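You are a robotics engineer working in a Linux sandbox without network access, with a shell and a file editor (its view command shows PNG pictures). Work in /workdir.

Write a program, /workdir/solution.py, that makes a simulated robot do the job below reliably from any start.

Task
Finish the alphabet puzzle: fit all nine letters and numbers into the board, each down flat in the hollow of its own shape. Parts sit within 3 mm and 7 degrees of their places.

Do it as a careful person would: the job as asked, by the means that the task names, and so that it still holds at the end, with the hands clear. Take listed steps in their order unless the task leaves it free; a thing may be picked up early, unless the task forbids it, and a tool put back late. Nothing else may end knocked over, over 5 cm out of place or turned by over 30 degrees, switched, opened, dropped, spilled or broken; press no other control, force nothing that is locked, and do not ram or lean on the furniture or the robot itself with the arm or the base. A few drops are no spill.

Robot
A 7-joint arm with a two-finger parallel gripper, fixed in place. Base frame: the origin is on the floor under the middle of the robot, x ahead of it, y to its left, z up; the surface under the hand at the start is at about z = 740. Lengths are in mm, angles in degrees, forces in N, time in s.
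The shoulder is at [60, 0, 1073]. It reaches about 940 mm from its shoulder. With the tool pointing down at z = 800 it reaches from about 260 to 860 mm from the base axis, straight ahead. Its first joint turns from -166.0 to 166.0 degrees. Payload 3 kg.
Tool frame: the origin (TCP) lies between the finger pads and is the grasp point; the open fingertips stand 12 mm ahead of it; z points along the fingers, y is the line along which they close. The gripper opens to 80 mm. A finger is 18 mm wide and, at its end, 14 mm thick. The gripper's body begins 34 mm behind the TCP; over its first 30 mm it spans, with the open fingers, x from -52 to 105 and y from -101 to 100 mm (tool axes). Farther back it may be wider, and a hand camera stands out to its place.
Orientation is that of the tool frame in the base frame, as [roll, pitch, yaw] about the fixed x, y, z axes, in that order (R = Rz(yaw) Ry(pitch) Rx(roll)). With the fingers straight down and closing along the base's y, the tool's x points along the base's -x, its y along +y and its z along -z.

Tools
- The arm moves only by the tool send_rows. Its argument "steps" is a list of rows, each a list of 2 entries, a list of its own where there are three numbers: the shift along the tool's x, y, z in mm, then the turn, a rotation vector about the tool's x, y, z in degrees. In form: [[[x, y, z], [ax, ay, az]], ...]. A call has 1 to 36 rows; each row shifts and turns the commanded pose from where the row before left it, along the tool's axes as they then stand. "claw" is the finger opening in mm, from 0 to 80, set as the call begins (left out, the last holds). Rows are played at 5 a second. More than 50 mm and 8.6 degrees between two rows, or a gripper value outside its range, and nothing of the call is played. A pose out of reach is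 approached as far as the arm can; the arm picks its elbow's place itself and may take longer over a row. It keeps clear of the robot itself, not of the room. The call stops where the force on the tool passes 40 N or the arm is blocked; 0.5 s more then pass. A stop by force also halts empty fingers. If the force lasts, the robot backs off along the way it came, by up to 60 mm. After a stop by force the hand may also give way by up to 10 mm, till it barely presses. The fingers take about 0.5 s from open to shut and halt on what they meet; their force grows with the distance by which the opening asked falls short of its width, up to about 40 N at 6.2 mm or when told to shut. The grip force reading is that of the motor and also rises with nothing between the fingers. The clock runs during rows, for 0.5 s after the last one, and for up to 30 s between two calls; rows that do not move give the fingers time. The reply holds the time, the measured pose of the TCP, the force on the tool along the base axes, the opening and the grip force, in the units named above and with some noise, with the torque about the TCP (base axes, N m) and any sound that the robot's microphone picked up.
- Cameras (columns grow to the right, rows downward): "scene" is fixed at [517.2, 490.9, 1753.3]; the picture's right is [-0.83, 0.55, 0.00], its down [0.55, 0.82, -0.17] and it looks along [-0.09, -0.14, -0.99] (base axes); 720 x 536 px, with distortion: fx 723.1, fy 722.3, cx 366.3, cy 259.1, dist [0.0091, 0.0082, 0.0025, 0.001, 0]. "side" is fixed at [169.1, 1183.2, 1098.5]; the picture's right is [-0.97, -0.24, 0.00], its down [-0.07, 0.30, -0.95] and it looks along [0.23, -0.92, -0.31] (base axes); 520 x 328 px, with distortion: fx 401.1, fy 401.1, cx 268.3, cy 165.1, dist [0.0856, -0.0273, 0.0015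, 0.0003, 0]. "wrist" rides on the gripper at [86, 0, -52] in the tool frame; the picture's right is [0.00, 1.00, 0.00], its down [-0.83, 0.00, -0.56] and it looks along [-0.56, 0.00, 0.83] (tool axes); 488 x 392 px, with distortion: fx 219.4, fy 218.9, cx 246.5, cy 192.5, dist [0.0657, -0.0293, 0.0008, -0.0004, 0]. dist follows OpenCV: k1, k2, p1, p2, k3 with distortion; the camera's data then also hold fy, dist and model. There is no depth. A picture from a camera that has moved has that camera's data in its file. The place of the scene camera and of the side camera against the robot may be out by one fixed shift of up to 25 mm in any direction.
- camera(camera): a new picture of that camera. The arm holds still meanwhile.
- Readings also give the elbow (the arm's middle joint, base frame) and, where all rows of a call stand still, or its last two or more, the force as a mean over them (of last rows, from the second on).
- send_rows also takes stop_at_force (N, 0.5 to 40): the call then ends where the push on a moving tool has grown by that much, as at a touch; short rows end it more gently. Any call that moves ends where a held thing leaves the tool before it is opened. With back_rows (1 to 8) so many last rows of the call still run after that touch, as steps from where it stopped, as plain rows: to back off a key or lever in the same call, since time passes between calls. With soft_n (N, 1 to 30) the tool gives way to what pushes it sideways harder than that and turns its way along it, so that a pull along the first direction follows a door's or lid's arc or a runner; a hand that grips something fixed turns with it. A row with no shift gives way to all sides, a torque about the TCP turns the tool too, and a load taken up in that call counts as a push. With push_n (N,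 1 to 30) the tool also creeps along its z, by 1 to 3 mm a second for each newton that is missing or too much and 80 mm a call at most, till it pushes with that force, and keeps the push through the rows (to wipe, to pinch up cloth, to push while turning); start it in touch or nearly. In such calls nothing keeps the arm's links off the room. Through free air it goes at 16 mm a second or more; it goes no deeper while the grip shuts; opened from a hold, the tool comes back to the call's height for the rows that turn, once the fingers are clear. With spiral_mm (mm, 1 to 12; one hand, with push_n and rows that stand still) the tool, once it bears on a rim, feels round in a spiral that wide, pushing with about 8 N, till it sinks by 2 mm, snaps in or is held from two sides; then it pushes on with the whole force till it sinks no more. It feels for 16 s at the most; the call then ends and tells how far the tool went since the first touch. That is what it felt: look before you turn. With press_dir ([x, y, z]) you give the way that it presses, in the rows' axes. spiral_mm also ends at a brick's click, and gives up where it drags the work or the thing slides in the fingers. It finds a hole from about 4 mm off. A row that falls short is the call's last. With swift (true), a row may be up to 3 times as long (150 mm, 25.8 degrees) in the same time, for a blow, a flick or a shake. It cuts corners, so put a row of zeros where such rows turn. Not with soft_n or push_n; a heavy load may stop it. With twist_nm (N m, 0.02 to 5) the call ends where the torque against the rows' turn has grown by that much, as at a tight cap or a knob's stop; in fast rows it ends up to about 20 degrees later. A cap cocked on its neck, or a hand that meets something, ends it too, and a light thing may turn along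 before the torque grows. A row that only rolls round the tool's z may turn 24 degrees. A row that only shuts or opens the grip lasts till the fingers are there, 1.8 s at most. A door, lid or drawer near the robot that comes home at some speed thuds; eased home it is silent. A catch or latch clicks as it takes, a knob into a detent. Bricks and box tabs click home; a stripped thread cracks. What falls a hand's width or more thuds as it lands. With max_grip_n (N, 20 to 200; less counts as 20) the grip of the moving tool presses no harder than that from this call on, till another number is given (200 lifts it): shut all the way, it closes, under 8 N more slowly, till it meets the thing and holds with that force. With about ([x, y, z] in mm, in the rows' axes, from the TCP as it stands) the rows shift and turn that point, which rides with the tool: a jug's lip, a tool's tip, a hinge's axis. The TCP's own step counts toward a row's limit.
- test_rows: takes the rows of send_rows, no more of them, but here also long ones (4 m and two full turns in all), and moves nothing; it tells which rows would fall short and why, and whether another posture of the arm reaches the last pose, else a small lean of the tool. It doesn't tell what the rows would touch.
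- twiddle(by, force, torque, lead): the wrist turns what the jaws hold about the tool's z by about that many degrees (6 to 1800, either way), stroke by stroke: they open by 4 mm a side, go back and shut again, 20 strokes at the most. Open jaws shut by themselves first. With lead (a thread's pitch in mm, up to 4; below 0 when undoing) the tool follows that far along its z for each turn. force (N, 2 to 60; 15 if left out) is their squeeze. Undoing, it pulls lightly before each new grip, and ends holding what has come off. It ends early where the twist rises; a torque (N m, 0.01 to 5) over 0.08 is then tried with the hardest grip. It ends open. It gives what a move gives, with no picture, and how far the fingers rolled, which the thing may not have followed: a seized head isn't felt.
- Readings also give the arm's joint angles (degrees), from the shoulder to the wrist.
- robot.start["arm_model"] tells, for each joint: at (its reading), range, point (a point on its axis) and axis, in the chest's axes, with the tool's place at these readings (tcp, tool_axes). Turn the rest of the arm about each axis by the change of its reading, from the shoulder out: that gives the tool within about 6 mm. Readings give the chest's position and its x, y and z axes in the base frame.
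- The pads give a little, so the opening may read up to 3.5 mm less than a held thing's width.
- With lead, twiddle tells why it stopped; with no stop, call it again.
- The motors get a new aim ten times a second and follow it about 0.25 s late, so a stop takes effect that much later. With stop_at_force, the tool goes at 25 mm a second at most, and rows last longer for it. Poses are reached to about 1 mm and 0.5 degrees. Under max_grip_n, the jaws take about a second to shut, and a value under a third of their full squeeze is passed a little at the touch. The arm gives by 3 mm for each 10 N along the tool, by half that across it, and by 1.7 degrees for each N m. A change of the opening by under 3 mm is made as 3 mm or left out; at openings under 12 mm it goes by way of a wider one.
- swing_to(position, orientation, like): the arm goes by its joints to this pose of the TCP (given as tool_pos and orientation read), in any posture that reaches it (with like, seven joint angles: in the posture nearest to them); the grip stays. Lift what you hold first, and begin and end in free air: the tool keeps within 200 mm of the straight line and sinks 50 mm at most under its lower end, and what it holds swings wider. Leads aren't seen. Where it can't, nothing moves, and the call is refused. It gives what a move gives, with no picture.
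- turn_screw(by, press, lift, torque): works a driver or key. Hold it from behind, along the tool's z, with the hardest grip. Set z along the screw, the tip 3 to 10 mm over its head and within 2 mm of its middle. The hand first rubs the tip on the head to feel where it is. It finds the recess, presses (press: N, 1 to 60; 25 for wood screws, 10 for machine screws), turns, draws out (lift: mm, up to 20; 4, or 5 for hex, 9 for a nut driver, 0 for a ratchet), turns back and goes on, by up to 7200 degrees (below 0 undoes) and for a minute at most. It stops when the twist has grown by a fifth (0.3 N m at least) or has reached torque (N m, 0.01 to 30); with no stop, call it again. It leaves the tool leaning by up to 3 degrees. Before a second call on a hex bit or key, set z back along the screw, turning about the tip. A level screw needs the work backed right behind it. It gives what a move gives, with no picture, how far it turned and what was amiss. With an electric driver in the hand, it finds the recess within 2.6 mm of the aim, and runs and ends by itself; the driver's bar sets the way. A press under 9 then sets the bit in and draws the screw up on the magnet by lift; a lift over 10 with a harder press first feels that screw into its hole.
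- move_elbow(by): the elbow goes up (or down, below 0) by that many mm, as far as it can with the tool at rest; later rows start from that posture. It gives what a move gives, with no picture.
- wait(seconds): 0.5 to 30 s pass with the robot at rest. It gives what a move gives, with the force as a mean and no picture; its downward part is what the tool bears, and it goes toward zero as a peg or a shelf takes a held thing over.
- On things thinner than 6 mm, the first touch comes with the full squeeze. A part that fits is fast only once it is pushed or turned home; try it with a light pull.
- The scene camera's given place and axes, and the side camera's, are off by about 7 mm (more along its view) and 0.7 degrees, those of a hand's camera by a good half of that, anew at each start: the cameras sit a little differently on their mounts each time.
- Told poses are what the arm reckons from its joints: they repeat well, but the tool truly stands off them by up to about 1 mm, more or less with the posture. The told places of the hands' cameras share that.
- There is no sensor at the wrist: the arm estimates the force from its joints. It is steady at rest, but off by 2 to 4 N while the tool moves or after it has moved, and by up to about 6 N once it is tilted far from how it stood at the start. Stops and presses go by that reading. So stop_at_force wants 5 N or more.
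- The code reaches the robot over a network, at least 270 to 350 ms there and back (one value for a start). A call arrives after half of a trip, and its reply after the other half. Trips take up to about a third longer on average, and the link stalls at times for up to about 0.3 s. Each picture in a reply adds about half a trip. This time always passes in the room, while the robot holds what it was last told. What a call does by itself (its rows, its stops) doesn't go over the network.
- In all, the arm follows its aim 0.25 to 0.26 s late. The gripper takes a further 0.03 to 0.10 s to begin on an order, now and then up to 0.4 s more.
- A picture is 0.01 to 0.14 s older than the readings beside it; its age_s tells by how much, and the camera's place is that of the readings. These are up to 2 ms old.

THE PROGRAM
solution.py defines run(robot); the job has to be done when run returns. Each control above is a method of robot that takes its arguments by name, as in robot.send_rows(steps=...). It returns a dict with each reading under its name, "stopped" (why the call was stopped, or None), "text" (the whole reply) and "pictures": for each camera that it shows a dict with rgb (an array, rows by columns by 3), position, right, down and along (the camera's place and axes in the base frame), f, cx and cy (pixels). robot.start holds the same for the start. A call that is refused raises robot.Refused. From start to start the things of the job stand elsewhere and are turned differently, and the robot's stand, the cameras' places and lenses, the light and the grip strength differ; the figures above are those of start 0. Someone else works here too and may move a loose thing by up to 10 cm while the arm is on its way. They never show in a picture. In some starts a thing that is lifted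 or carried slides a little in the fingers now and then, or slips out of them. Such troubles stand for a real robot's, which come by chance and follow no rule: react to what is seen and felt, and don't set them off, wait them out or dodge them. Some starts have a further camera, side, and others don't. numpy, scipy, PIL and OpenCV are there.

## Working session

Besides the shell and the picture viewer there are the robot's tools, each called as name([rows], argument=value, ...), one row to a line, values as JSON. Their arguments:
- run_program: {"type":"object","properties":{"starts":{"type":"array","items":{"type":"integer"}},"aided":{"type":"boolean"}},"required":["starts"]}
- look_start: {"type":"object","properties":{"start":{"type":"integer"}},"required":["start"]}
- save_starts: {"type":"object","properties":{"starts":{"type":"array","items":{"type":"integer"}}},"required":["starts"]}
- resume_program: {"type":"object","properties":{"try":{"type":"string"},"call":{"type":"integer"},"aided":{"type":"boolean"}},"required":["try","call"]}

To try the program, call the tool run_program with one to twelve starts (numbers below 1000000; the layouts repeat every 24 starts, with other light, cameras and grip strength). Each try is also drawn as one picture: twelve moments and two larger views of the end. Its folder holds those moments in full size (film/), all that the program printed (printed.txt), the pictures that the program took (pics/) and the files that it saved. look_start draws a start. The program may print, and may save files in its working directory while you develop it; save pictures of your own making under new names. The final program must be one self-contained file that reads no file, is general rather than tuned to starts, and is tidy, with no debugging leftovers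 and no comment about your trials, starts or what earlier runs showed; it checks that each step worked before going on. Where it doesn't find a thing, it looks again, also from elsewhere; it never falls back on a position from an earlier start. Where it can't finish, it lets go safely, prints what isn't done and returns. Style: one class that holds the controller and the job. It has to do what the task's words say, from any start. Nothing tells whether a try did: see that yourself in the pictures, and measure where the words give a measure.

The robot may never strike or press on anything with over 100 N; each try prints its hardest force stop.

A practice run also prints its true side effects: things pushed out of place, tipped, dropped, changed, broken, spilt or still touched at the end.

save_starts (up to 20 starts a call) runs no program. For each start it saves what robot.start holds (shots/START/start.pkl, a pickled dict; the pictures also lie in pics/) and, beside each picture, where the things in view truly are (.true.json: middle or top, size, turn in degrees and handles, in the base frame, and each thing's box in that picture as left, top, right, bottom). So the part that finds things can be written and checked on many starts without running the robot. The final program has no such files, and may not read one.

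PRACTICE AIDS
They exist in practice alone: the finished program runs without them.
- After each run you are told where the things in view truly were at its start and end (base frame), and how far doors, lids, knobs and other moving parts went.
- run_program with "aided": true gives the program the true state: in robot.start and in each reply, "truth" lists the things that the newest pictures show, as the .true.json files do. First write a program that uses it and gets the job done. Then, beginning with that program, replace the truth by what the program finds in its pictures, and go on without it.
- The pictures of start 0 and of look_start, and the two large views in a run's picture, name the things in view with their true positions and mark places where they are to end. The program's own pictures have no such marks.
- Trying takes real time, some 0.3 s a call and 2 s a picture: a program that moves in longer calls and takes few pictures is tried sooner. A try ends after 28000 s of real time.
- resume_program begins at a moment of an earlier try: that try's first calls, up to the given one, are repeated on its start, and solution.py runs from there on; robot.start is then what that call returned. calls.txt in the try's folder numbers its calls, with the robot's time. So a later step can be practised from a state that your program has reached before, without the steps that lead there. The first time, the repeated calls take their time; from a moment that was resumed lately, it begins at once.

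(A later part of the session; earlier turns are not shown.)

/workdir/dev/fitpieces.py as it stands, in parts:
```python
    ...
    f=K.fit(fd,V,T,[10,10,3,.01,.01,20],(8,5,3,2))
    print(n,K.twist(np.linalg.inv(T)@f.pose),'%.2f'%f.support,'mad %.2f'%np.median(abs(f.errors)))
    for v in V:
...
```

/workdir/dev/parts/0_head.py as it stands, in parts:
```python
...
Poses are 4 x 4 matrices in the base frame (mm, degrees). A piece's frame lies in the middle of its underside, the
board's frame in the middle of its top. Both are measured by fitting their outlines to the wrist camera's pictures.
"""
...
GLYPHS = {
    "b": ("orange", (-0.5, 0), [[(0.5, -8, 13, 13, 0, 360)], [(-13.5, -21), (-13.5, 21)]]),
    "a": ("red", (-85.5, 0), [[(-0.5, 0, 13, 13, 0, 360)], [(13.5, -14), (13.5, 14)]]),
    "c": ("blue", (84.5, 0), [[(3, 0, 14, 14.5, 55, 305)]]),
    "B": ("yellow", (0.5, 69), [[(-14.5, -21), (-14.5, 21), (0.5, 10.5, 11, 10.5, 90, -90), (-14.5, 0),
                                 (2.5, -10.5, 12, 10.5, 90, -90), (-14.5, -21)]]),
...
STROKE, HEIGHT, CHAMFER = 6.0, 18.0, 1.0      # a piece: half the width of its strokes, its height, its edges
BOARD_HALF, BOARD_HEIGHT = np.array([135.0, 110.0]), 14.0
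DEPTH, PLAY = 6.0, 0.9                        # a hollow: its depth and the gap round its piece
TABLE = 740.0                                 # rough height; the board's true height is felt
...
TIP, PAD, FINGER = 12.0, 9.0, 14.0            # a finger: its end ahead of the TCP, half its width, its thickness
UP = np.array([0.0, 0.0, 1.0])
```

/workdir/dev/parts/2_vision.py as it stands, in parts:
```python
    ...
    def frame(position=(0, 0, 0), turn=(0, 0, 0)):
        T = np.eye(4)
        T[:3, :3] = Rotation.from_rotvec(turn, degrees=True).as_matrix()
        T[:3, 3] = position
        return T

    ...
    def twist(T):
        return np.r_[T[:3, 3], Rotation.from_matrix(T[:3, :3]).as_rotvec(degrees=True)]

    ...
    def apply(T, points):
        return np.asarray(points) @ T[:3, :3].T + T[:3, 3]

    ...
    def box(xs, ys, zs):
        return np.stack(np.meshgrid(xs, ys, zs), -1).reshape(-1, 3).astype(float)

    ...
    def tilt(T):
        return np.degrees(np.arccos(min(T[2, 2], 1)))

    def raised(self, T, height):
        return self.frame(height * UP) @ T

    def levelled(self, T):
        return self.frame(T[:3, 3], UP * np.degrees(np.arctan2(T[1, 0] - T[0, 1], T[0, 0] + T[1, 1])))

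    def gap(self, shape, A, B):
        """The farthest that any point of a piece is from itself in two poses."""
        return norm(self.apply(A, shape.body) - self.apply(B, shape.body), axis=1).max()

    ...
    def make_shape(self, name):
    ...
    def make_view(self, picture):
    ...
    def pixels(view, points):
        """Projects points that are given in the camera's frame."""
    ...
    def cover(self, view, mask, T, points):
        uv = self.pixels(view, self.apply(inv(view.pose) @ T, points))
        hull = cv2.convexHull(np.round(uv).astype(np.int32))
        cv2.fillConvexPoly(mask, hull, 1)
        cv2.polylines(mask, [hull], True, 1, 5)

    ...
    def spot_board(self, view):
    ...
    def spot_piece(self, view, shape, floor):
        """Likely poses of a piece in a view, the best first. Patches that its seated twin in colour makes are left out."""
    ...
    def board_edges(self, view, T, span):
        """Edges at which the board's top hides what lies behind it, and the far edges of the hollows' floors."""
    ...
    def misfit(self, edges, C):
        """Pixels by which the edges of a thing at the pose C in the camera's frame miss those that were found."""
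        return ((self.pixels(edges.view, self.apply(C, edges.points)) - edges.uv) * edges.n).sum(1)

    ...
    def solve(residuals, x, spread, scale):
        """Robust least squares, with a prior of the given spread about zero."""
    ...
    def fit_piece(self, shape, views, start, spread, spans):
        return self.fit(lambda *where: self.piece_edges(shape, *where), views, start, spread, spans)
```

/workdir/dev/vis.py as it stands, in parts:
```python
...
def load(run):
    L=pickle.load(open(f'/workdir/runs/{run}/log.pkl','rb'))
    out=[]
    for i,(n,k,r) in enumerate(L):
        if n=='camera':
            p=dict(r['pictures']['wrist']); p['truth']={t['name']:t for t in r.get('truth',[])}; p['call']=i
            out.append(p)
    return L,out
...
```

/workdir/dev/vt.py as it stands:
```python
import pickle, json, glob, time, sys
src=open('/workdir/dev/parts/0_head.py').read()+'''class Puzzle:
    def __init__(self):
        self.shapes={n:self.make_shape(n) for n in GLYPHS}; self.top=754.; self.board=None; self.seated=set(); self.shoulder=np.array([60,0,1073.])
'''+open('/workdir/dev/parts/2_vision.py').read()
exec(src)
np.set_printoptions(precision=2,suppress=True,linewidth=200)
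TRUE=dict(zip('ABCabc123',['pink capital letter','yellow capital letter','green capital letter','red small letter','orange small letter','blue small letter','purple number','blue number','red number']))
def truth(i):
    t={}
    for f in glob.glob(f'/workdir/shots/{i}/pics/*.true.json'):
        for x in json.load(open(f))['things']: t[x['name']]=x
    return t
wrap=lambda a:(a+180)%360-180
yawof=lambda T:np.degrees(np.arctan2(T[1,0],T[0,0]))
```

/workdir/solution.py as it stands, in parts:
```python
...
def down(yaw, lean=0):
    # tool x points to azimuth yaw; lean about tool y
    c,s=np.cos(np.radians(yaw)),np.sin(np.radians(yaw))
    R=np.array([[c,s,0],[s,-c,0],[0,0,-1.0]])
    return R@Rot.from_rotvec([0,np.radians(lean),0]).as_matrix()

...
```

```bash
cd /workdir/dev/parts
python - <<'EOF'
s=open('0_head.py').read()
s=s.replace('''UP = np.array([0.0, 0.0, 1.0])
''','''BITE = 8.5                                    # how far the fingers reach down a piece's side
WRIST_BACK, WRIST_SIDE, REACH = 207.0, 88.0, 710.0   # the wrist's middle from the TCP, and at most from the shoulder
TURNS = (-100.0, 198.0)                       # usable turns of the hand; at 0 the camera is on the robot's side
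LEANS = (0, 8, -8, 15, -14, 22, 29)           # leans about the closing line, which add to the reach
UP = np.array([0.0, 0.0, 1.0])
''')
open('0_head.py','w').write(s)
EOF
cat > 1_init.py <<'EOF'
class Puzzle:
    def __init__(self, robot):
        self.robot = robot
        self.reading = robot.start
        self.shoulder = self.reading["chest position"] + np.array(robot.start["arm_model"]["point"][1])
        self.camera_seat = inv(self.tool()) @ self.make_view(robot.start["pictures"]["wrist"]).told
        self.mounts = {"wrist": np.eye(4), "scene": np.eye(4)}     # corrections to the cameras' told poses
        self.shapes = {name: self.make_shape(name) for name in GLYPHS}
        self.grips = {name: self.find_grips(shape) for name, shape in self.shapes.items()}
        self.top = TABLE + BOARD_HEIGHT
        self.board = None
        self.pieces = {}        # last known poses
        self.seated = set()
        self.vacated = []       # flat spots on which a piece has lain
        self.held = None

EOF
cat > 3_arm.py <<'EOF'
    # ---- The arm ----

    def tool(self):
        T = self.frame(self.reading["tool_pos"])
        T[:3, :3] = Rotation.from_euler("xyz", self.reading["orientation"], degrees=True).as_matrix()
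        return T

    def bearing(self, point):
        return np.degrees(np.arctan2(point[1] - self.shoulder[1], point[0] - self.shoulder[0]))

    def turn_of(self, T):
        """The hand's turn against the arm, which the last joint limits."""
        return (np.degrees(np.arctan2(-T[0, 1], T[1, 1])) - self.bearing(T[:3, 3]) + 130) % 360 - 130

    def hand_down(self, point, turn):
        return self.frame(point, (self.bearing(point) + turn) * UP) @ self.frame(turn=(0, 180, 0))

    def stretch(self, T):
        """The distance from shoulder to wrist at a pose of the tool."""
        back = self.shoulder - T[:3, 3] + WRIST_BACK * T[:3, 2]
        along = back @ T[:3, 2]
        return np.hypot(along, norm(back - along * T[:3, 2]) - WRIST_SIDE)

    def reachable(self, T, slack=0.0):
        return (self.stretch(T) < REACH + slack and TURNS[0] - 2 * slack < self.turn_of(T) < TURNS[1] + 2 * slack
                and norm(T[:2, 3] - self.shoulder[:2]) > 280)

    def path(self, start, end, step):
        """Poses along a straight line, with the hand turning the way round that its joint allows."""
        turns = self.turn_of(start), self.turn_of(end)
        leans = [self.twist(inv(self.hand_down(T[:3, 3], turn)) @ T)[3:] for T, turn in zip((start, end), turns)]
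        swing = abs(turns[1] - turns[0]) + abs(self.bearing(end[:3, 3]) - self.bearing(start[:3, 3]))
        count = int(max(norm(end[:3, 3] - start[:3, 3]) / step, (swing + norm(leans[1] - leans[0])) / 7.5)) + 1
        limit = max(REACH, self.stretch(start), self.stretch(end)) + 1
        poses = []
        for share in np.linspace(0, 1, count + 1)[1:]:
            T = self.hand_down(start[:3, 3] + share * (end - start)[:3, 3], turns[0] + share * (turns[1] - turns[0]))
            T = T @ self.frame(turn=leans[0] + share * (leans[1] - leans[0]))
            while self.stretch(T) > limit:
                T[:2, 3] -= (T[:2, 3] - self.shoulder[:2]) / norm(T[:2, 3] - self.shoulder[:2])
            poses.append(T)
        return poses

    def move(self, *targets, step=35.0, **options):
        """Goes through the targets with a short rest at each. False if the arm was stopped on the way."""
        rows, last = [], self.tool()
        for target in targets:
            for T in self.path(last, target, step) + [target]:
                row = self.twist(inv(last) @ T)
                rows.append([row[:3].tolist(), row[3:].tolist()])
                last = T
        rows.append([[0, 0, 0], [0, 0, 0]])
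        for first in range(0, len(rows), 36):
            self.reading = self.robot.send_rows(steps=rows[first:first + 36], **options)
            if self.reading["stopped"]:
                print("    stopped:", self.reading["stopped"], self.reading["tool_pos"], self.reading["contact_force"], self.reading["grip_width"])  #D
                return False
        return True

    def go(self, *targets, **options):
        if not self.move(*targets, **options):
            raise RuntimeError(f"the arm was stopped ({self.reading['stopped']})")
        if norm(self.tool()[:3, 3] - targets[-1][:3, 3]) > 8:
            raise RuntimeError("the arm fell short of its aim")

    def travel(self, target, **options):
        """Up, across above the pieces, and down."""
        here = self.tool()
        level = self.top + HEIGHT + TIP + 12
        ends = [self.raised(T, max(level - T[2, 3], 0)) for T in (here, target)]
        stops = [T for T, end in zip(ends, (here, target)) if T[2, 3] > end[2, 3] + 1]
        self.go(*stops, target, **options)

    def settle(self, target, centre, tolerance):
        """Brings a point that rides with the tool to its aim, sideways, by correcting what the joints' friction leaves."""
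        for _ in range(6):
            miss = self.twist(inv(target @ centre) @ self.tool() @ centre)
            print("    settle", miss)  #D
            if norm(miss[:2]) + 0.45 * abs(miss[5]) < tolerance and abs(miss[2]) < 1:
                return
            self.go(self.raised(target, 3), target)

    def set_claw(self, opening):
        self.reading = self.robot.send_rows(steps=[[[0, 0, 0], [0, 0, 0]]] * 4, claw=float(np.clip(opening, 0, 80)))

    def straighten_arm(self):
        """The elbow wanders to the side as the hand turns, which eats up the last joint's range."""
        joints = self.reading["joint angles"]
        if abs(joints[2]) < 45:
            return
        here = self.tool()
        turn = np.clip(self.turn_of(here), -60, 150)
        radius = min(norm(here[:2, 3] - self.shoulder[:2]), 600)
        bearing = self.bearing(here[:3, 3])
        point = self.apply(self.frame([*self.shoulder[:2], 0], bearing * UP), [radius, 0, self.top + 170])
        rest = self.hand_down(point, turn)
        self.travel(rest)
        angles = Rotation.from_matrix(rest[:3, :3]).as_euler("xyz", degrees=True)
        try:
            self.reading = self.robot.swing_to(position=point.tolist(), orientation=angles.tolist(),
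                                               like=[bearing, 20, 0, 110, 0, 50, -turn])
        except self.robot.Refused:
            pass
        print("    straighten", joints, self.reading["joint angles"])  #D

    # ---- Grips ----

    def find_grips(self, shape):
        """All ways to pinch a piece so that both pads bear near their middles, opposite each other."""
        grips = []
        for angle in range(0, 180, 3):
            turned = self.frame(HEIGHT * UP, angle * UP)
            x, y, _ = self.apply(inv(turned), shape.rim).T
            middle = self.apply(inv(turned), shape.centre)[0]
            options = []
            for shift in np.arange(-24, 24.1, 1.0):
                near, wide = np.abs(x - shift) < 3.5, np.abs(x - shift) < PAD + 4
                if near.sum() < 4 or np.ptp(y[wide]) > np.ptp(y[near]) + 0.2:
                    continue
                patches = [x[wide & (np.abs(x - shift) < PAD) & (np.abs(y - end) < 0.15)]
                           for end in (y[near].min(), y[near].max())]
                low, high = max(p.min() for p in patches), min(p.max() for p in patches)
                if low - high < 0.04 * np.ptp(y[near]):
                    cost = (0.1 * abs(shift - middle) + 0.3 * abs(shift - (low + high) / 2) + 0.5 * max(low - high + 2, 0)
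                            - 0.1 * max(np.ptp(p) for p in patches))
                    options.append((cost, shift, y[near].min(), y[near].max()))
            for cost, shift, left, right in sorted(options)[:1]:
                for flip in ((180, 0, 0), (0, 180, 0)):
                    grips.append(SimpleNamespace(pose=turned @ self.frame([shift, (left + right) / 2, 0], flip),
                                                 width=right - left, cost=cost))
        return grips

    def leaning(self, lean):
        """The tool's pose in a grip's frame, with the fingers' lowest corner at the depth of the bite."""
        contact = -lean / 5
        depth = BITE - (PAD - abs(contact)) * np.sin(np.radians(abs(lean)))
        return self.frame([0, 0, depth], [0, lean, 0]) @ self.frame([-contact, 0, -TIP])

    def room(self, name, T, opening):
        """The least gap between the hand at a pose and the other pieces; below zero if it can't be there."""
        body = self.apply(T, self.box([-52, 105], [-101, 101], [-34]))
        if not self.reachable(T) or body[:, 2].min() < self.top + HEIGHT + 1:
            return -1.0
        sides = np.outer([-1, 1], opening / 2 + np.linspace(0, FINGER, 3)).ravel()
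        fingers = self.apply(T, self.box(np.linspace(-PAD, PAD, 4), sides, [TIP - BITE, TIP]))
        return min([self.distance(self.shapes[other], self.apply(inv(pose), fingers)).min()
                    for other, pose in self.pieces.items()
                    if other != name and norm(pose[:2, 3] - T[:2, 3]) < 110], default=50.0)

    def choose_grip(self, shape, goal):
        """The best grip that suits both where a piece lies and its goal, if one is given; None if there is none."""
        ends = [self.pieces[shape.name]] + ([] if goal is None else [goal])
        now, best, least = self.turn_of(self.tool()), None, np.inf
        for lean in LEANS:
            leaning = self.leaning(lean)
            for grip in self.grips[shape.name]:
                cost = grip.cost + 0.25 * abs(lean)
                tools = [end @ grip.pose @ leaning for end in ends]
                turns = [self.turn_of(T) for T in tools]
                cost += 0.004 * np.abs(np.diff([now] + turns)).sum() + sum(0.03 * max(abs(t - 50) - 115, 0) for t in turns)
                cost += sum(0.06 * max(self.stretch(T) - REACH + 25, 0) for T in tools)
                if cost < least:
                    room = min(self.room(shape.name, T, grip.width + 8) for T in tools)
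                    cost += 0.5 * max(8 - room, 0)
                    if room > 1 and cost < least:
                        least, best = cost, SimpleNamespace(tool=grip.pose @ leaning, width=grip.width, goal=goal)
                        best.info = (lean, np.round(turns), round(room, 1), round(cost, 1), round(grip.width, 1), grip.pose[:2, 3], np.round([self.stretch(T) for T in tools]))  #D
        return best

    def seat(self, shape):
        return self.board @ shape.cell @ self.frame(-DEPTH * UP)

    def resting_place(self, shape, pose):
        """A free spot well within reach, with the piece turned against the arm as it is at the given pose."""
        others = [T[:2, 3] for name, T in self.pieces.items() if name != shape.name]
        free = [spot for spot in self.vacated if all(norm(spot[:2] - other) > 70 for other in others)]
        if not free:
            return None
        spot = min(free, key=lambda p: abs(norm(p[:2] - self.shoulder[:2]) - 600))
        turn = self.twist(self.levelled(pose))[5] + self.bearing(spot) - self.bearing(pose[:3, 3])
        return self.frame(spot, turn * UP)

    def plan(self, shape):
        """A grip for the way into the hollow, or else one for a stop at a spot where the piece can be taken anew."""
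        plan = self.choose_grip(shape, self.seat(shape))
        if plan:
            plan.direct = True
            return plan
        stop = self.resting_place(shape, self.pieces[shape.name])
        plan = None if stop is None else self.choose_grip(shape, stop)
        if plan is None:
            raise RuntimeError("there is no way to grip it")
        plan.direct = False
        return plan

    def overlook(self, tool, point):
        """A pose near that of the tool from which the camera sees a point as steeply as the reach allows."""
        ahead = np.cross(tool[:3, 1], -UP)
        ahead /= norm(ahead)
        beside = ((tool @ self.camera_seat)[:3, 3] - point) @ ahead
        for distance, height in ((32, 32), (55, 50), (85, 70), (115, 100)):
            T = self.frame((distance - beside) * ahead + height * UP) @ tool
            seen = self.apply(inv(T @ self.camera_seat), point + 32 * ahead)
            if self.reachable(T, 2) and seen[1] > -0.8 * seen[2]:
                break
        return T

EOF
cat > 4_job.py <<'EOF'
    # ---- Looking ----

    def look(self, camera="wrist"):
        view = self.make_view(self.robot.camera(camera=camera)["pictures"][camera])
        view.pose = view.told @ self.mounts[camera]
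        if camera == "wrist":
            view.tool = view.told @ inv(self.camera_seat)
            half = self.reading["grip_width"] / 2
            for side in (-1, 1):
                self.cover(view, view.fingers, view.tool, self.box([-PAD, PAD], [side * half, side * (half + FINGER)], [-6, TIP]))
                self.cover(view, view.fingers, view.tool, self.box([-12, 12], [side * half, side * (half + 35)], [-40, -4]))
            view.clutter = view.fingers.copy()
            if self.held:
                self.pieces[self.held.shape.name] = view.tool @ self.held.pose
            for name, pose in self.pieces.items():
                if self.apply(inv(view.pose), pose[:3, 3])[2] > 40:
                    self.cover(view, view.clutter, pose, self.shapes[name].body)
        return view

    def vantage(self, point, turn, back, height):
        """A pose from which the camera looks at a point from high up, drawn in till the arm reaches it."""
        T = self.hand_down([*point[:2], self.top + height], turn) @ self.frame([back, 0, 0])
        while self.stretch(T) > REACH - 15:
            T[:2, 3] -= 5 * (T[:2, 3] - self.shoulder[:2]) / norm(T[:2, 3] - self.shoulder[:2])
        return T

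    def sweep(self):
        """Views of the whole table: from the fixed camera, and from the hand as it goes round."""
        yield self.look("scene")
        ahead = 0 if self.board is None else self.bearing(self.board[:3, 3])
        for radius in (450, 680):
            for bearing in (0, 30, 60, -30, -60):
                point = self.apply(self.frame(self.shoulder, (ahead + bearing) * UP), [radius, 0, 0])
                self.travel(self.vantage(point, 0, 0, 220))
                yield self.look()
                if radius < 500 and abs(bearing) > 45:
                    yield self.look("scene")

    def find_board(self, view):
        """The board's pose from a single view of the hand's camera, or None."""
        rough = self.spot_board(view)
        if rough is None:
            return None
        fit = self.fit(self.board_edges, [view], rough, [20, 20, 5, 0.5, 0.5, 10], (10, 8, 5, 3, 2))
        print("    board", self.twist(fit.pose), "%.2f" % fit.support)  #D
        return fit.pose if fit.support > 0.55 else None

    def first_sight_of_board(self):
        for view in self.sweep():
            rough = self.spot_board(view)
            if rough is not None and 300 < norm(rough[:2, 3] - self.shoulder[:2]) < 900:
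                self.travel(self.vantage(rough[:3, 3], 0, 60, 170))
                board = self.find_board(self.look())
                if board is not None:
                    return board
        raise RuntimeError("the board was not found")

    def feel_top(self, board):
        """The height of the board's top, as the shut fingers feel it between the hollows."""
        spots = self.apply(board, self.box([-43, 43], [-34, 34], [0]))
        for spot in sorted(spots, key=lambda p: norm(p - self.shoulder)):
            touch = self.hand_down(spot + TIP * UP, self.turn_of(self.tool()))
            self.travel(self.raised(touch, 35), claw=0)
            if self.move(self.raised(touch, 10), step=5, stop_at_force=8) \
                    and not self.move(self.raised(touch, -10), step=1, stop_at_force=6):
                top = self.tool()[2, 3] - TIP - 0.3
                self.go(self.raised(touch, 35))
                return top
        raise RuntimeError("the board's top was not felt")

    def calibrate(self):
        """Finds how the hand's camera sits on its mount, and with it the board, from views all round."""
        def residuals(x):
            mount, pose = self.frame(x[:3], x[3:6]), board @ self.frame(x[6:9], x[9:])
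            return np.concatenate([self.misfit(edges, inv(edges.view.told @ mount) @ pose) for edges in found])

        board, found = self.first_sight_of_board(), []
        for turn, back in ((-85, 50), (5, -10), (185, -10), (95, 50)):
            self.travel(self.vantage(board[:3, 3], turn, back, 120))
            view = self.look()
            pose = self.find_board(view)
            if pose is not None:
                board = pose
                found.append(self.board_edges(view, pose, 2))
        if len(found) < 3:
            raise RuntimeError("the board was not seen from all sides")
        self.top = self.feel_top(board)
        board = self.levelled(board)
        board[2, 3] = self.top
        x, spread = np.zeros(12), np.array([10, 10, 10, 1, 1, 1, 30, 30, 0.01, 0.02, 0.02, 10])
        for scale in (10, 3, 1, 0.5):
            x = self.solve(residuals, x, spread, scale)
        print("  calibration", x, "top", self.top, "mad %.2f" % np.median(np.abs(residuals(x))))  #D
        if np.median(np.abs(residuals(x))) > 1:
            raise RuntimeError("the views of the board disagree")
        self.mounts["wrist"] = self.frame(x[:3], x[3:6])
        self.board = board @ self.frame(x[6:9], x[9:])

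    def survey(self):
        """Places the fixed camera by the board, and notes where it shows the pieces."""
        view = self.make_view(self.robot.start["pictures"]["scene"])
        rough = self.spot_board(view)
        if rough is not None and norm(rough[:3, 3] - self.board[:3, 3]) < 60:
            fit = self.fit(self.board_edges, [view], rough, [10, 10, 0.1, 0.1, 0.1, 3], (4, 3, 2))
            self.mounts["scene"] = inv(view.told) @ self.board @ inv(fit.pose) @ view.told
            view.pose = view.told @ self.mounts["scene"]
        for name, shape in self.shapes.items():
            for pose in self.spot_piece(view, shape, self.top - 10)[:1]:
                self.pieces[name] = pose

    def measure_piece(self, shape, views, start, spans):
        """A piece's pose: lying flat if that explains the views as well as any tilt does."""
        free = self.fit_piece(shape, views, start, [10, 10, 10, 15, 15, 15], spans)
        flat = self.fit_piece(shape, views, self.levelled(free.pose), [5, 5, 5, 0.01, 0.01, 5], (3, 2))
        return flat if self.tilt(free.pose) < 2 or flat.support > free.support - 0.03 else free

    def locate(self, shape, view):
        """Measures a piece in a view of the hand's camera, near its last known pose or wherever else it shows."""
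        last = self.pieces.get(shape.name)
        starts = [] if last is None else [last]
        for again in (False, True):
            if again:
                floor = self.top - 10 if last is None else min(last[2, 3], self.top)
                starts = self.spot_piece(view, shape, floor)[:8]
            fits = [self.measure_piece(shape, [view], start, (12, 8, 5, 3, 2)) for start in starts]
            best = max(fits, key=lambda fit: fit.support, default=None)
            print("    locate", again, ["%.2f" % f.support for f in fits], best and self.twist(best.pose))  #D
            if best and best.support > (0.6 if again else 0.85):
                self.pieces[shape.name] = best.pose
                return True
        return False

    def search(self, shape):
        """Looks for a piece round its last known place, then all over the table."""
        def views():
            if last is not None:
                for turn in (self.turn_of(self.tool()), 90):
                    self.travel(self.vantage(last[:3, 3], np.clip(turn, -80, 180), 20, 170))
                    yield self.look()
            yield from self.sweep()

        last = self.pieces.pop(shape.name, None)
        for view in views():
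            for rough in self.spot_piece(view, shape, self.top - 10)[:2]:
                self.pieces[shape.name] = rough
                self.travel(self.vantage(rough[:3, 3], np.clip(self.turn_of(self.tool()), -80, 180), -20, 85))
                if self.locate(shape, self.look()):
                    return
                del self.pieces[shape.name]
        raise RuntimeError("it was not found")

    def check_board(self, view):
        """Measures the board anew; True if it has moved so far that the hand must look again."""
        fit = self.fit(self.board_edges, [view], self.board, [3, 3, 0.5, 0.03, 0.03, 1], (5, 3, 2, 2))
        print("    board change", self.twist(inv(self.board) @ fit.pose), "%.2f" % fit.support)  #D
        pose = fit.pose
        if fit.support < 0.55:
            self.travel(self.vantage(self.board[:3, 3], np.clip(self.turn_of(self.tool()), -80, 180), 50, 130))
            pose = self.find_board(self.look())
            if pose is None:
                raise RuntimeError("the board is not where it was")
        for name in self.seated:
            self.pieces[name] = pose @ inv(self.board) @ self.pieces[name]
        self.board = pose
        return fit.support < 0.55

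    def check_hold(self, view):
        """Measures the piece between the fingers anew; True if it has slid."""
        held = self.held
        if self.reading["grip_width"] < held.width - 6:
            raise RuntimeError("it slipped out of the fingers")
        fit = self.fit_piece(held.shape, [view], view.tool @ held.seen, [5, 2, 5, 2, 10, 3], (10, 6, 3, 2, 2))
        seen = inv(view.tool) @ fit.pose
        print("    hold change", self.twist(inv(held.seen) @ seen), "%.2f" % fit.support, "gap %.2f" % self.gap(held.shape, seen, held.seen), self.reading["grip_width"])  #D
        if fit.support < 0.5:
            raise RuntimeError("it does not sit in the fingers as it should")
        slid = self.gap(held.shape, seen, held.seen) > 1.2
        if slid:
            held.pose, held.seen = seen @ inv(held.seen) @ held.pose, seen
        return slid

    def is_seated(self, shape, views):
        fit = self.fit_piece(shape, views, self.seat(shape), [1, 1, 3, 3, 3, 2], (8, 5, 3, 2))
        print("    seated?", shape.name, self.twist(inv(self.seat(shape)) @ fit.pose), "%.2f" % fit.support, "gap %.2f" % self.gap(shape, fit.pose, self.seat(shape)))  #D
        self.pieces[shape.name] = fit.pose
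        return fit.support > 0.55 and self.gap(shape, fit.pose, self.seat(shape)) < 3.2

    # ---- The job ----

    def approach(self, shape):
        """Brings the open fingers just over a piece that is still where it was measured, and returns the plan."""
        name = shape.name
        for _ in range(4):
            if name not in self.pieces:
                self.search(shape)
            plan, before = self.plan(shape), self.pieces[name]
            self.travel(self.overlook(before @ plan.tool, self.apply(before, HEIGHT * UP)), claw=plan.width + 8)
            above = self.look()
            if not self.locate(shape, above):
                self.search(shape)
                continue
            if norm(self.pieces[name][:2, 3] - before[:2, 3]) > 15:
                continue
            plan, before = self.plan(shape), self.pieces[name]
            print("    plan", plan.direct, plan.info)  #D
            self.travel(self.raised(before @ plan.tool, BITE + 7), claw=plan.width + 8)
            fit = self.measure_piece(shape, [above, self.look()], before, (6, 3, 2, 2))
            print("    two views", self.twist(inv(before) @ fit.pose), "%.2f" % fit.support)  #D
            if fit.support > 0.7 and self.gap(shape, fit.pose, before) < 3:
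                self.pieces[name] = fit.pose
                return plan
        raise RuntimeError("it could not be measured")

    def pick(self, shape, plan):
        pose = self.pieces[shape.name]
        self.go(pose @ plan.tool, step=3, stop_at_force=8)
        print("    at grasp", self.twist(inv(pose @ plan.tool) @ self.tool()))  #D
        self.set_claw(0)
        print("    closed", self.reading["grip_width"], plan.width, self.reading["grasp_force"])  #D
        if not -5 < self.reading["grip_width"] - plan.width < 2.5:
            raise RuntimeError("the fingers did not close on it as planned")
        view = self.look()
        give = [0.1, 0.3, 0.3] if self.tilt(pose) < 1 else [3, 10, 10]
        lying = self.fit_piece(shape, [view], pose, [5, 5, *give, 10], (10, 6, 3, 2, 2))
        seen = self.fit_piece(shape, [view], lying.pose, [5, 2, 5, 2, 10, 3], (3, 2, 2))
        print("    in hand", self.twist(inv(pose) @ lying.pose), "%.2f" % lying.support, "free", self.twist(inv(lying.pose) @ seen.pose), "%.2f" % seen.support)  #D
        if lying.support < 0.55:
            raise RuntimeError("it does not sit in the fingers as it should")
        self.held = SimpleNamespace(shape=shape, width=self.reading["grip_width"],
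                                    pose=inv(view.tool) @ lying.pose, seen=inv(view.tool) @ seen.pose)
        if self.tilt(pose) < 1 and pose[2, 3] < self.top - 8:
            self.vacated.append(pose[:3, 3])
        self.go(self.raised(self.tool(), self.top + HEIGHT + 5 - pose[2, 3]), step=10)

    def let_go(self):
        self.pieces[self.held.shape.name] = self.tool() @ self.held.pose
        self.set_claw(self.held.width + 7)
        self.held = None
        self.go(self.raised(self.tool(), 28), step=10)

    def put_down(self, goal):
        self.travel(self.raised(goal, self.top + HEIGHT + 5 - goal[2, 3]) @ inv(self.held.pose))
        self.check_hold(self.look())
        tool = goal @ inv(self.held.pose)
        if self.move(self.raised(tool, 4), step=4, stop_at_force=6):
            self.move(self.raised(tool, -3), step=1, stop_at_force=5)
        self.let_go()

    def insert(self, shape):
        held = self.held
        for _ in range(2):
            self.travel(self.overlook(self.seat(shape) @ inv(held.pose), self.apply(self.board, shape.cell[:3, 3])))
            view = self.look()
            self.check_hold(view)
            if not self.check_board(view):
                break
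        seat = self.seat(shape)
        self.go(self.raised(seat, DEPTH + HEIGHT + 3) @ inv(held.pose))
        for attempt in range(4):
            self.move(self.raised(seat, DEPTH + 3) @ inv(held.pose), step=4, stop_at_force=8)
            view = self.look()
            self.check_hold(view)
            again = self.fit(self.board_edges, [view], self.board, [3, 3, 0.5, 0.03, 0.03, 1], (3, 2, 2))  #D
            print("    board at hover", self.twist(inv(self.board @ shape.cell) @ again.pose @ shape.cell), "%.2f" % again.support)  #D
            self.settle(self.raised(seat, DEPTH + 3) @ inv(held.pose), held.pose, 0.45)
            self.move(self.raised(seat, -2) @ inv(held.pose), step=1, stop_at_force=6)
            height = (self.tool() @ held.pose)[2, 3] - seat[2, 3]
            print("    INSERT", attempt, self.twist(inv(seat) @ self.tool() @ held.pose), self.reading["contact_force"])  #D
            if height < 2:
                self.check_hold(self.look())  #D
                return self.let_go()
        raise RuntimeError("it did not go into its hollow")

    def transfer(self, shape):
        self.straighten_arm()
        plan = self.approach(shape)
        self.pick(shape, plan)
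        if not plan.direct:
            return self.put_down(plan.goal)
        self.insert(shape)
        if not self.is_seated(shape, [self.look()]):
            raise RuntimeError("it does not lie flat in its hollow")
        self.seated.add(shape.name)

    def recover(self):
        """Sets down what the hand still holds, and lifts the hand clear."""
        if self.held and self.reading["grip_width"] > self.held.width - 6:
            goal = self.resting_place(self.held.shape, self.tool() @ self.held.pose)
            if goal is not None:
                return self.put_down(goal)
            return self.let_go()
        if self.held:
            self.pieces[self.held.shape.name] = self.levelled(self.tool() @ self.held.pose)
            self.held = None
        if self.reading["grasp_force"] > 5:
            self.set_claw(self.reading["grip_width"] + 8)
        self.move(self.raised(self.tool(), max(self.top + 50 - self.tool()[2, 3], 0)), step=10)

    def inspect(self):
        """Looks at the board from two sides, and strikes off the pieces that are not down in their hollows."""
        views = []
        for turn in (90, -90):
            self.travel(self.vantage(self.board[:3, 3], turn, 60, 110))
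            views.append(self.look())
        self.seated = {name for name in self.seated if self.is_seated(self.shapes[name], views)}

    def fill_board(self):
        tries = dict.fromkeys(self.shapes, 0)
        while True:
            todo = [name for name in self.shapes if name not in self.seated and tries[name] < 3]
            if not todo:
                return
            name = min(todo, key=tries.get)
            tries[name] += 1
            print("  piece", name, tries[name], "t", self.reading["clock"], self.reading["joint angles"])  #D
            try:
                self.transfer(self.shapes[name])
            except RuntimeError as trouble:
                print(f"{name}: {trouble}")
                self.recover()
            if len(self.seated) == len(self.shapes):
                self.inspect()

    def run(self):
        try:
            self.calibrate()
            self.survey()
            self.fill_board()
        except (RuntimeError, self.robot.Refused) as trouble:
            print(f"Stopped: {trouble}")
        self.move(self.raised(self.tool(), max(self.top + 200 - self.tool()[2, 3], 0)))
        missing = [name for name in self.shapes if name not in self.seated]
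        print("Not in their hollows: " + ", ".join(missing) if missing else "All nine pieces lie in their hollows.")


def run(robot):
    Puzzle(robot).run()
EOF
cat > 5_dev.py <<'EOF'


import pickle
np.set_printoptions(precision=2, suppress=True, linewidth=200)
_run = run


class Logged:
    def __init__(self, robot):
        self.robot, self.start, self.Refused, self.log = robot, robot.start, robot.Refused, [("start", None, robot.start)]

    def __getattr__(self, name):
        def call(**k):
            try:
                r = getattr(self.robot, name)(**k)
            except self.Refused as e:
                self.log.append((name, k, str(e)))
                raise
            self.log.append((name, k, r))
            if name == "camera":
                print("    [pic %d]" % (len(self.log) - 1))
            return r
        return call


def run(robot):
    robot = Logged(robot)
    try:
        _run(robot)
    finally:
        pickle.dump(robot.log, open("log.pkl", "wb"))
EOF
cat > ../build.py <<'EOF'
import sys,re
P='/workdir/dev/parts/'
src=''.join(open(P+f).read() for f in ('0_head.py','1_init.py','2_vision.py','3_arm.py','4_job.py'))
dev=src+open(P+'5_dev.py').read()
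final=''.join(l for l in src.splitlines(True) if not l.rstrip().endswith('#D'))
open('/workdir/dev/sol_dev.py','w').write(dev); open('/workdir/dev/sol_final.py','w').write(final)
open('/workdir/solution.py','w').write(final if 'final' in sys.argv else dev)
EOF
cd ..; python build.py; cat > t_plan.py <<'EOF'
import time, types
from vt import truth, TRUE, pickle
from sol_dev import *
s=pickle.load(open('/workdir/shots/0/start.pkl','rb'))
t0=time.time(); K=Puzzle(types.SimpleNamespace(start=s)); print(time.time()-t0)
print(K.twist(K.camera_seat))
for n,g in K.grips.items():
    print(n,len(g)//2,' '.join('%d:%.0f/%.1f'%(np.degrees(np.arctan2(x.pose[1,0],x.pose[0,0]))%180+.1,x.width,x.cost) for x in g[::2]))
for i in range(24):
    t=truth(i); K.reading=pickle.load(open(f'/workdir/shots/{i}/start.pkl','rb'))
    b=t['puzzle board']; K.board=K.frame([*b['centre'][:2],754],[0,0,b['yaw']])
    K.pieces={n:K.frame([*t[TRUE[n]]['centre'][:2],744],[0,0,t[TRUE[n]]['yaw']]) for n in K.shapes}; K.vacated=[]
    out='';t0=time.time()
    for n,sh in K.shapes.items():
        try:
            p=K.plan(sh); pre=''
            if not p.direct:
                K.pieces[n]=p.goal; pre='STAGE%d>'%p.info[0]; p=K.plan(sh)
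            out+=f" {n}:{pre}{p.info[0]}/{p.info[2]:.0f}/{p.info[3]}"
        except RuntimeError as e: out+=f" {n}:NONE"
        K.vacated.append(K.pieces[n][:3,3]); K.pieces[n]=K.seat(sh)
    print(i,out,'%.1f'%(time.time()-t0))
EOF
python t_plan.py
```

```text
1.0114374160766602
[ 86.7    0.8  -53.2  -26.71 -26.79  87.05]
b 24 0:54/0.3 15:56/1.9 18:57/1.5 21:57/0.6 24:57/0.0 27:57/-0.1 30:57/0.5 33:57/1.7 36:56/2.5 90:39/-1.3 117:43/2.2 120:44/2.2 123:44/1.5 126:44/1.2 129:44/0.9 132:44/0.2 135:44/0.7 138:44/0.1 141:44/0.6 144:44/1.2 147:43/1.3 150:43/1.4 174:38/1.7 177:38/1.5
a 28 0:38/0.9 3:38/1.2 6:40/3.0 30:44/1.4 33:44/1.0 36:45/0.7 39:45/0.6 42:45/0.3 45:45/-0.1 48:45/0.3 51:45/0.2 54:45/0.9 57:44/1.7 60:44/1.7 90:39/-1.7 120:44/1.8 123:44/1.7 126:45/1.1 129:45/0.4 132:45/-0.0 135:45/-0.2 138:45/0.2 141:45/0.3 144:45/0.5 147:44/1.3 150:44/1.8 174:40/3.2 177:38/1.2
c 39 0:41/-0.1 3:41/0.0 6:41/-0.0 9:41/-0.1 12:41/0.0 15:41/-0.1 18:41/-0.0 21:41/0.0 24:41/0.0 27:41/-0.0 30:41/-0.1 33:41/-0.0 36:41/0.0 39:41/0.5 42:40/0.9 45:40/0.7 48:40/1.0 51:40/1.7 54:39/1.6 57:39/2.1 123:39/2.0 126:39/1.8 129:40/1.5 132:40/0.8 135:40/0.9 138:40/0.7 141:41/0.8 144:41/0.3 147:41/0.0 150:41/0.1 153:41/0.0 156:41/0.0 159:41/0.0 162:41/0.0 165:41/-0.0 168:41/-0.1 171:41/-0.1 174:41/-0.0 177:41/-0.1
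B 21 0:54/-1.2 21:58/2.2 24:58/1.2 27:59/0.4 30:59/-0.2 33:59/0.3 36:58/1.4 39:58/1.9 87:38/2.4 90:41/-0.6 93:41/2.2 105:43/3.4 108:43/2.8 111:43/2.5 114:43/2.1 147:57/1.8 150:57/0.7 153:57/-0.1 156:57/0.0 159:57/1.1 162:57/1.8
2 30 0:54/-1.5 18:57/1.8 21:57/1.1 24:57/0.1 27:57/0.1 30:57/0.7 33:57/1.3 36:57/1.6 54:36/1.7 57:36/1.3 60:36/0.9 63:37/0.6 66:37/0.7 69:37/0.7 72:37/0.8 75:37/0.8 78:37/1.1 81:37/1.8 84:37/1.5 87:36/2.2 90:39/1.9 93:39/2.3 96:39/3.3 147:56/1.5 150:57/1.0 153:57/0.1 156:57/0.4 159:57/0.7 162:57/1.5 165:56/2.2
A 13 18:57/2.8 21:58/2.1 24:58/1.4 27:58/1.9 66:45/-0.5 87:48/2.3 90:48/1.8 93:48/2.3 114:45/-0.5 153:58/1.9 156:58/1.4 159:58/2.1 162:57/2.8
1 30 0:54/-1.5 3:54/2.0 9:55/2.5 12:56/2.2 15:56/1.1 18:56/1.3 21:56/2.8 36:53/-0.3 39:53/0.7 42:52/2.1 84:36/3.0 87:36/1.9 90:24/-0.1 93:36/1.9 96:36/3.0 114:27/3.3 117:27/3.5 120:27/2.7 123:27/1.9 126:27/2.0 129:27/2.2 132:27/2.9 135:27/2.4 138:27/3.6 141:26/3.9 159:55/2.2 162:56/1.0 165:56/0.6 168:56/1.7 171:55/2.3
3 32 0:54/-0.1 3:54/-0.1 6:54/-0.2 9:54/-0.2 12:54/0.1 15:54/0.2 18:53/0.5 21:53/0.7 24:53/1.0 27:53/1.4 30:52/1.7 78:35/2.9 81:35/2.3 84:35/2.7 87:34/2.8 90:37/3.1 93:37/2.7 96:38/2.5 99:38/1.9 102:38/1.6 105:38/1.3 108:38/2.3 150:52/1.8 153:53/1.5 156:53/1.6 159:53/1.1 162:53/0.7 165:53/0.4 168:54/-0.1 171:54/0.0 174:54/-0.1 177:54/-0.2
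C 35 0:54/0.0 3:54/0.1 6:54/0.0 9:54/0.0 12:54/0.0 15:54/0.0 18:54/0.3 21:53/0.0 24:53/0.5 27:53/0.1 30:53/0.5 33:53/0.2 36:53/0.3 39:52/0.4 42:52/0.7 45:52/0.7 48:52/1.1 51:51/2.0 129:51/2.0 132:52/1.1 135:52/0.7 138:52/0.7 141:52/0.4 144:53/0.3 147:53/0.2 150:53/0.5 153:53/0.1 156:53/0.5 159:53/0.0 162:54/0.3 165:54/0.0 168:54/0.0 171:54/0.0 174:54/0.0 177:54/0.1
0  b:0/50/-0.2 a:0/28/-0.8 c:0/56/0.3 B:0/25/-0.5 2:0/13/1.0 A:0/19/-0.3 1:0/18/0.0 3:0/27/1.6 C:0/8/2.2 0.2
1  b:0/50/-0.2 a:0/28/-1.1 c:0/55/0.4 B:0/25/-0.3 2:0/13/0.9 A:0/25/-0.2 1:0/28/0.1 3:0/11/1.7 C:0/8/0.5 0.1
2  b:0/50/-0.4 a:0/28/-0.8 c:0/56/0.3 B:0/25/-0.6 2:0/13/1.0 A:0/25/-0.4 1:0/18/0.2 3:0/27/1.6 C:8/15/4.5 0.2
3  b:0/50/-0.7 a:0/28/-0.1 c:0/57/0.1 B:0/16/0.8 2:0/7/3.3 A:0/25/0.5 1:0/5/1.0 3:0/11/2.1 C:0/14/2.0 0.2
4  b:0/50/-0.4 a:0/28/-0.8 c:0/56/0.4 B:0/25/-0.5 2:0/13/1.0 A:0/19/-0.3 1:0/18/0.3 3:0/27/1.6 C:0/8/1.7 0.2
5  b:0/50/-0.4 a:0/28/-0.9 c:0/56/0.4 B:0/25/-0.5 2:0/13/1.8 A:0/19/-0.3 1:0/18/0.0 3:-8/27/4.9 C:22/6/11.3 0.2
6  b:0/50/-0.4 a:0/28/-0.8 c:0/58/0.4 B:0/25/-0.4 2:0/55/3.0 A:0/19/-0.4 1:0/18/0.1 3:0/27/1.6 C:-8/8/4.1 0.2
7  b:0/50/-0.5 a:0/28/-0.8 c:0/56/0.4 B:0/25/-0.5 2:-14/53/7.1 A:0/19/0.8 1:0/18/0.1 3:0/27/2.0 C:8/15/4.9 0.2
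8  b:0/50/-1.0 a:0/29/2.1 c:0/62/-0.0 B:0/25/0.2 2:0/55/4.4 A:-8/25/3.2 1:0/18/2.3 3:0/28/2.0 C:-14/12/5.2 0.2
9  b:0/50/-0.3 a:0/28/-0.8 c:0/56/0.4 B:0/25/-0.4 2:0/13/1.0 A:0/19/-0.4 1:0/18/0.1 3:0/27/1.6 C:0/8/0.9 0.2
10  b:0/50/-0.6 a:0/28/-0.8 c:0/56/0.3 B:0/25/-0.5 2:0/13/1.0 A:0/25/-0.3 1:0/18/0.4 3:0/27/2.9 C:22/9/8.6 0.2
11  b:0/50/-0.6 a:0/28/-0.9 c:0/57/0.3 B:0/25/-0.5 2:0/13/1.0 A:0/25/-0.3 1:0/18/0.6 3:-8/27/4.6 C:NONE 0.3
12  b:0/50/-0.1 a:0/28/-1.0 c:0/55/0.4 B:0/25/-0.4 2:0/13/0.8 A:0/25/-0.3 1:0/18/0.1 3:0/11/1.8 C:0/8/0.6 0.2
13  b:0/50/-0.7 a:0/28/0.0 c:0/56/0.2 B:0/25/0.3 2:0/13/3.1 A:0/25/0.0 1:0/18/1.4 3:0/26/2.0 C:-8/13/4.1 0.2
14  b:0/50/-0.0 a:0/28/-1.1 c:0/55/0.4 B:0/25/-0.3 2:0/13/0.9 A:0/25/-0.3 1:0/28/0.1 3:0/11/1.7 C:0/8/0.5 0.1
15  b:0/50/-1.0 a:0/28/0.0 c:0/55/-0.0 B:0/16/0.4 2:0/7/3.0 A:0/25/-0.1 1:0/18/1.1 3:0/11/1.8 C:0/14/1.0 0.2
16  b:0/50/0.2 a:0/28/-1.2 c:0/48/2.2 B:0/25/-0.2 2:0/13/1.0 A:0/25/0.1 1:0/18/-0.0 3:8/8/5.4 C:-8/13/2.3 0.2
17  b:0/50/-0.5 a:0/28/-0.9 c:0/57/0.4 B:0/25/-0.5 2:-14/11/5.6 A:0/19/0.8 1:0/18/0.1 3:0/27/2.0 C:8/15/4.9 0.2
18  b:0/50/-0.5 a:0/28/-1.0 c:0/62/0.3 B:0/25/-0.4 2:0/13/0.9 A:0/25/-0.4 1:0/28/0.2 3:0/27/1.7 C:0/8/0.6 0.1
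19  b:0/50/-0.3 a:0/28/-0.9 c:0/57/0.3 B:0/25/-0.5 2:0/13/0.9 A:0/25/-0.3 1:0/18/0.1 3:-8/27/4.6 C:STAGE22>0/8/0.8 0.3
20  b:0/50/0.7 a:0/28/-1.4 c:0/62/0.7 B:0/25/-0.1 2:0/13/0.8 A:0/25/-0.0 1:0/18/-0.0 3:0/27/2.1 C:-14/12/4.9 0.2
21  b:0/50/-1.0 a:0/28/0.1 c:0/65/-0.0 B:0/25/0.4 2:0/7/3.1 A:0/25/0.1 1:0/18/1.0 3:0/11/1.9 C:-8/13/4.1 0.2
22  b:0/50/-0.8 a:0/28/0.3 c:0/57/0.1 B:0/25/0.5 2:0/13/2.8 A:0/25/-0.1 1:0/18/1.6 3:-8/27/5.7 C:NONE 0.3
23  b:0/50/0.2 a:0/28/-1.2 c:0/43/0.8 B:0/25/-0.1 2:0/13/1.0 A:0/19/0.0 1:0/18/0.1 3:0/27/2.0 C:0/14/0.4 0.1
```

```bash
cd /workdir/dev; python -c "
from vt import *
K=Puzzle()
L=pickle.load(open('../runs/006_start2/log.pkl','rb'))
T=[]
last=None
for n,k,r in L:
    if 'tool_pos' in r: last=r
    if n=='camera':
        v=K.make_view(r['pictures']['side']); tool=K.frame(last['tool_pos']); tool[:3,:3]=Rotation.from_euler('xyz',last['orientation'],degrees=True).as_matrix()
        uv=K.pixels(v,K.apply(inv(v.pose)@tool,np.r_[K.box([-52,105],[-101,100],[-34,-64]),[[0,0,12]]]))
        u0=uv.mean(0).astype(int)-[70,70]; S=6
        im=cv2.warpAffine(v.rgb[...,::-1].astype(np.uint8),np.float32([[S,0,-S*u0[0]],[0,S,-S*u0[1]]]),(800,720),flags=cv2.INTER_CUBIC)
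        for q in uv: cv2.circle(im,tuple(((q-u0)*S).round().astype(int)),4,(0,0,255),-1)
        T.append(im)
cv2.imwrite('/tmp/a.png',np.hstack([T[0],T[-1]]))
T=[]
for i in range(24):
    s=pickle.load(open(f'../shots/{i}/start.pkl','rb'))
    if 'side' not in s['pictures']: continue
    v=K.make_view(s['pictures']['side']); tool=K.frame(s['tool_pos']); tool[:3,:3]=Rotation.from_euler('xyz',s['orientation'],degrees=True).as_matrix()
    uv=K.pixels(v,K.apply(inv(v.pose)@tool,np.r_[K.box([-52,105],[-101,100],[-34,-64]),[[0,0,12]]]))
    u0=uv.mean(0).astype(int)-[50,65]; S=4
    im=cv2.warpAffine(v.rgb[...,::-1].astype(np.uint8),np.float32([[S,0,-S*u0[0]],[0,S,-S*u0[1]]]),(400,400),flags=cv2.INTER_CUBIC)
    for q in uv: cv2.circle(im,tuple(((q-u0)*S).round().astype(int)),3,(0,0,255),-1)
    T.append(im)
cv2.imwrite('/tmp/b.png',np.vstack([np.hstack(T[i*4:i*4+4]) for i in range(min(3,len(T)//4))]))
"
```

```text
(no output)
```

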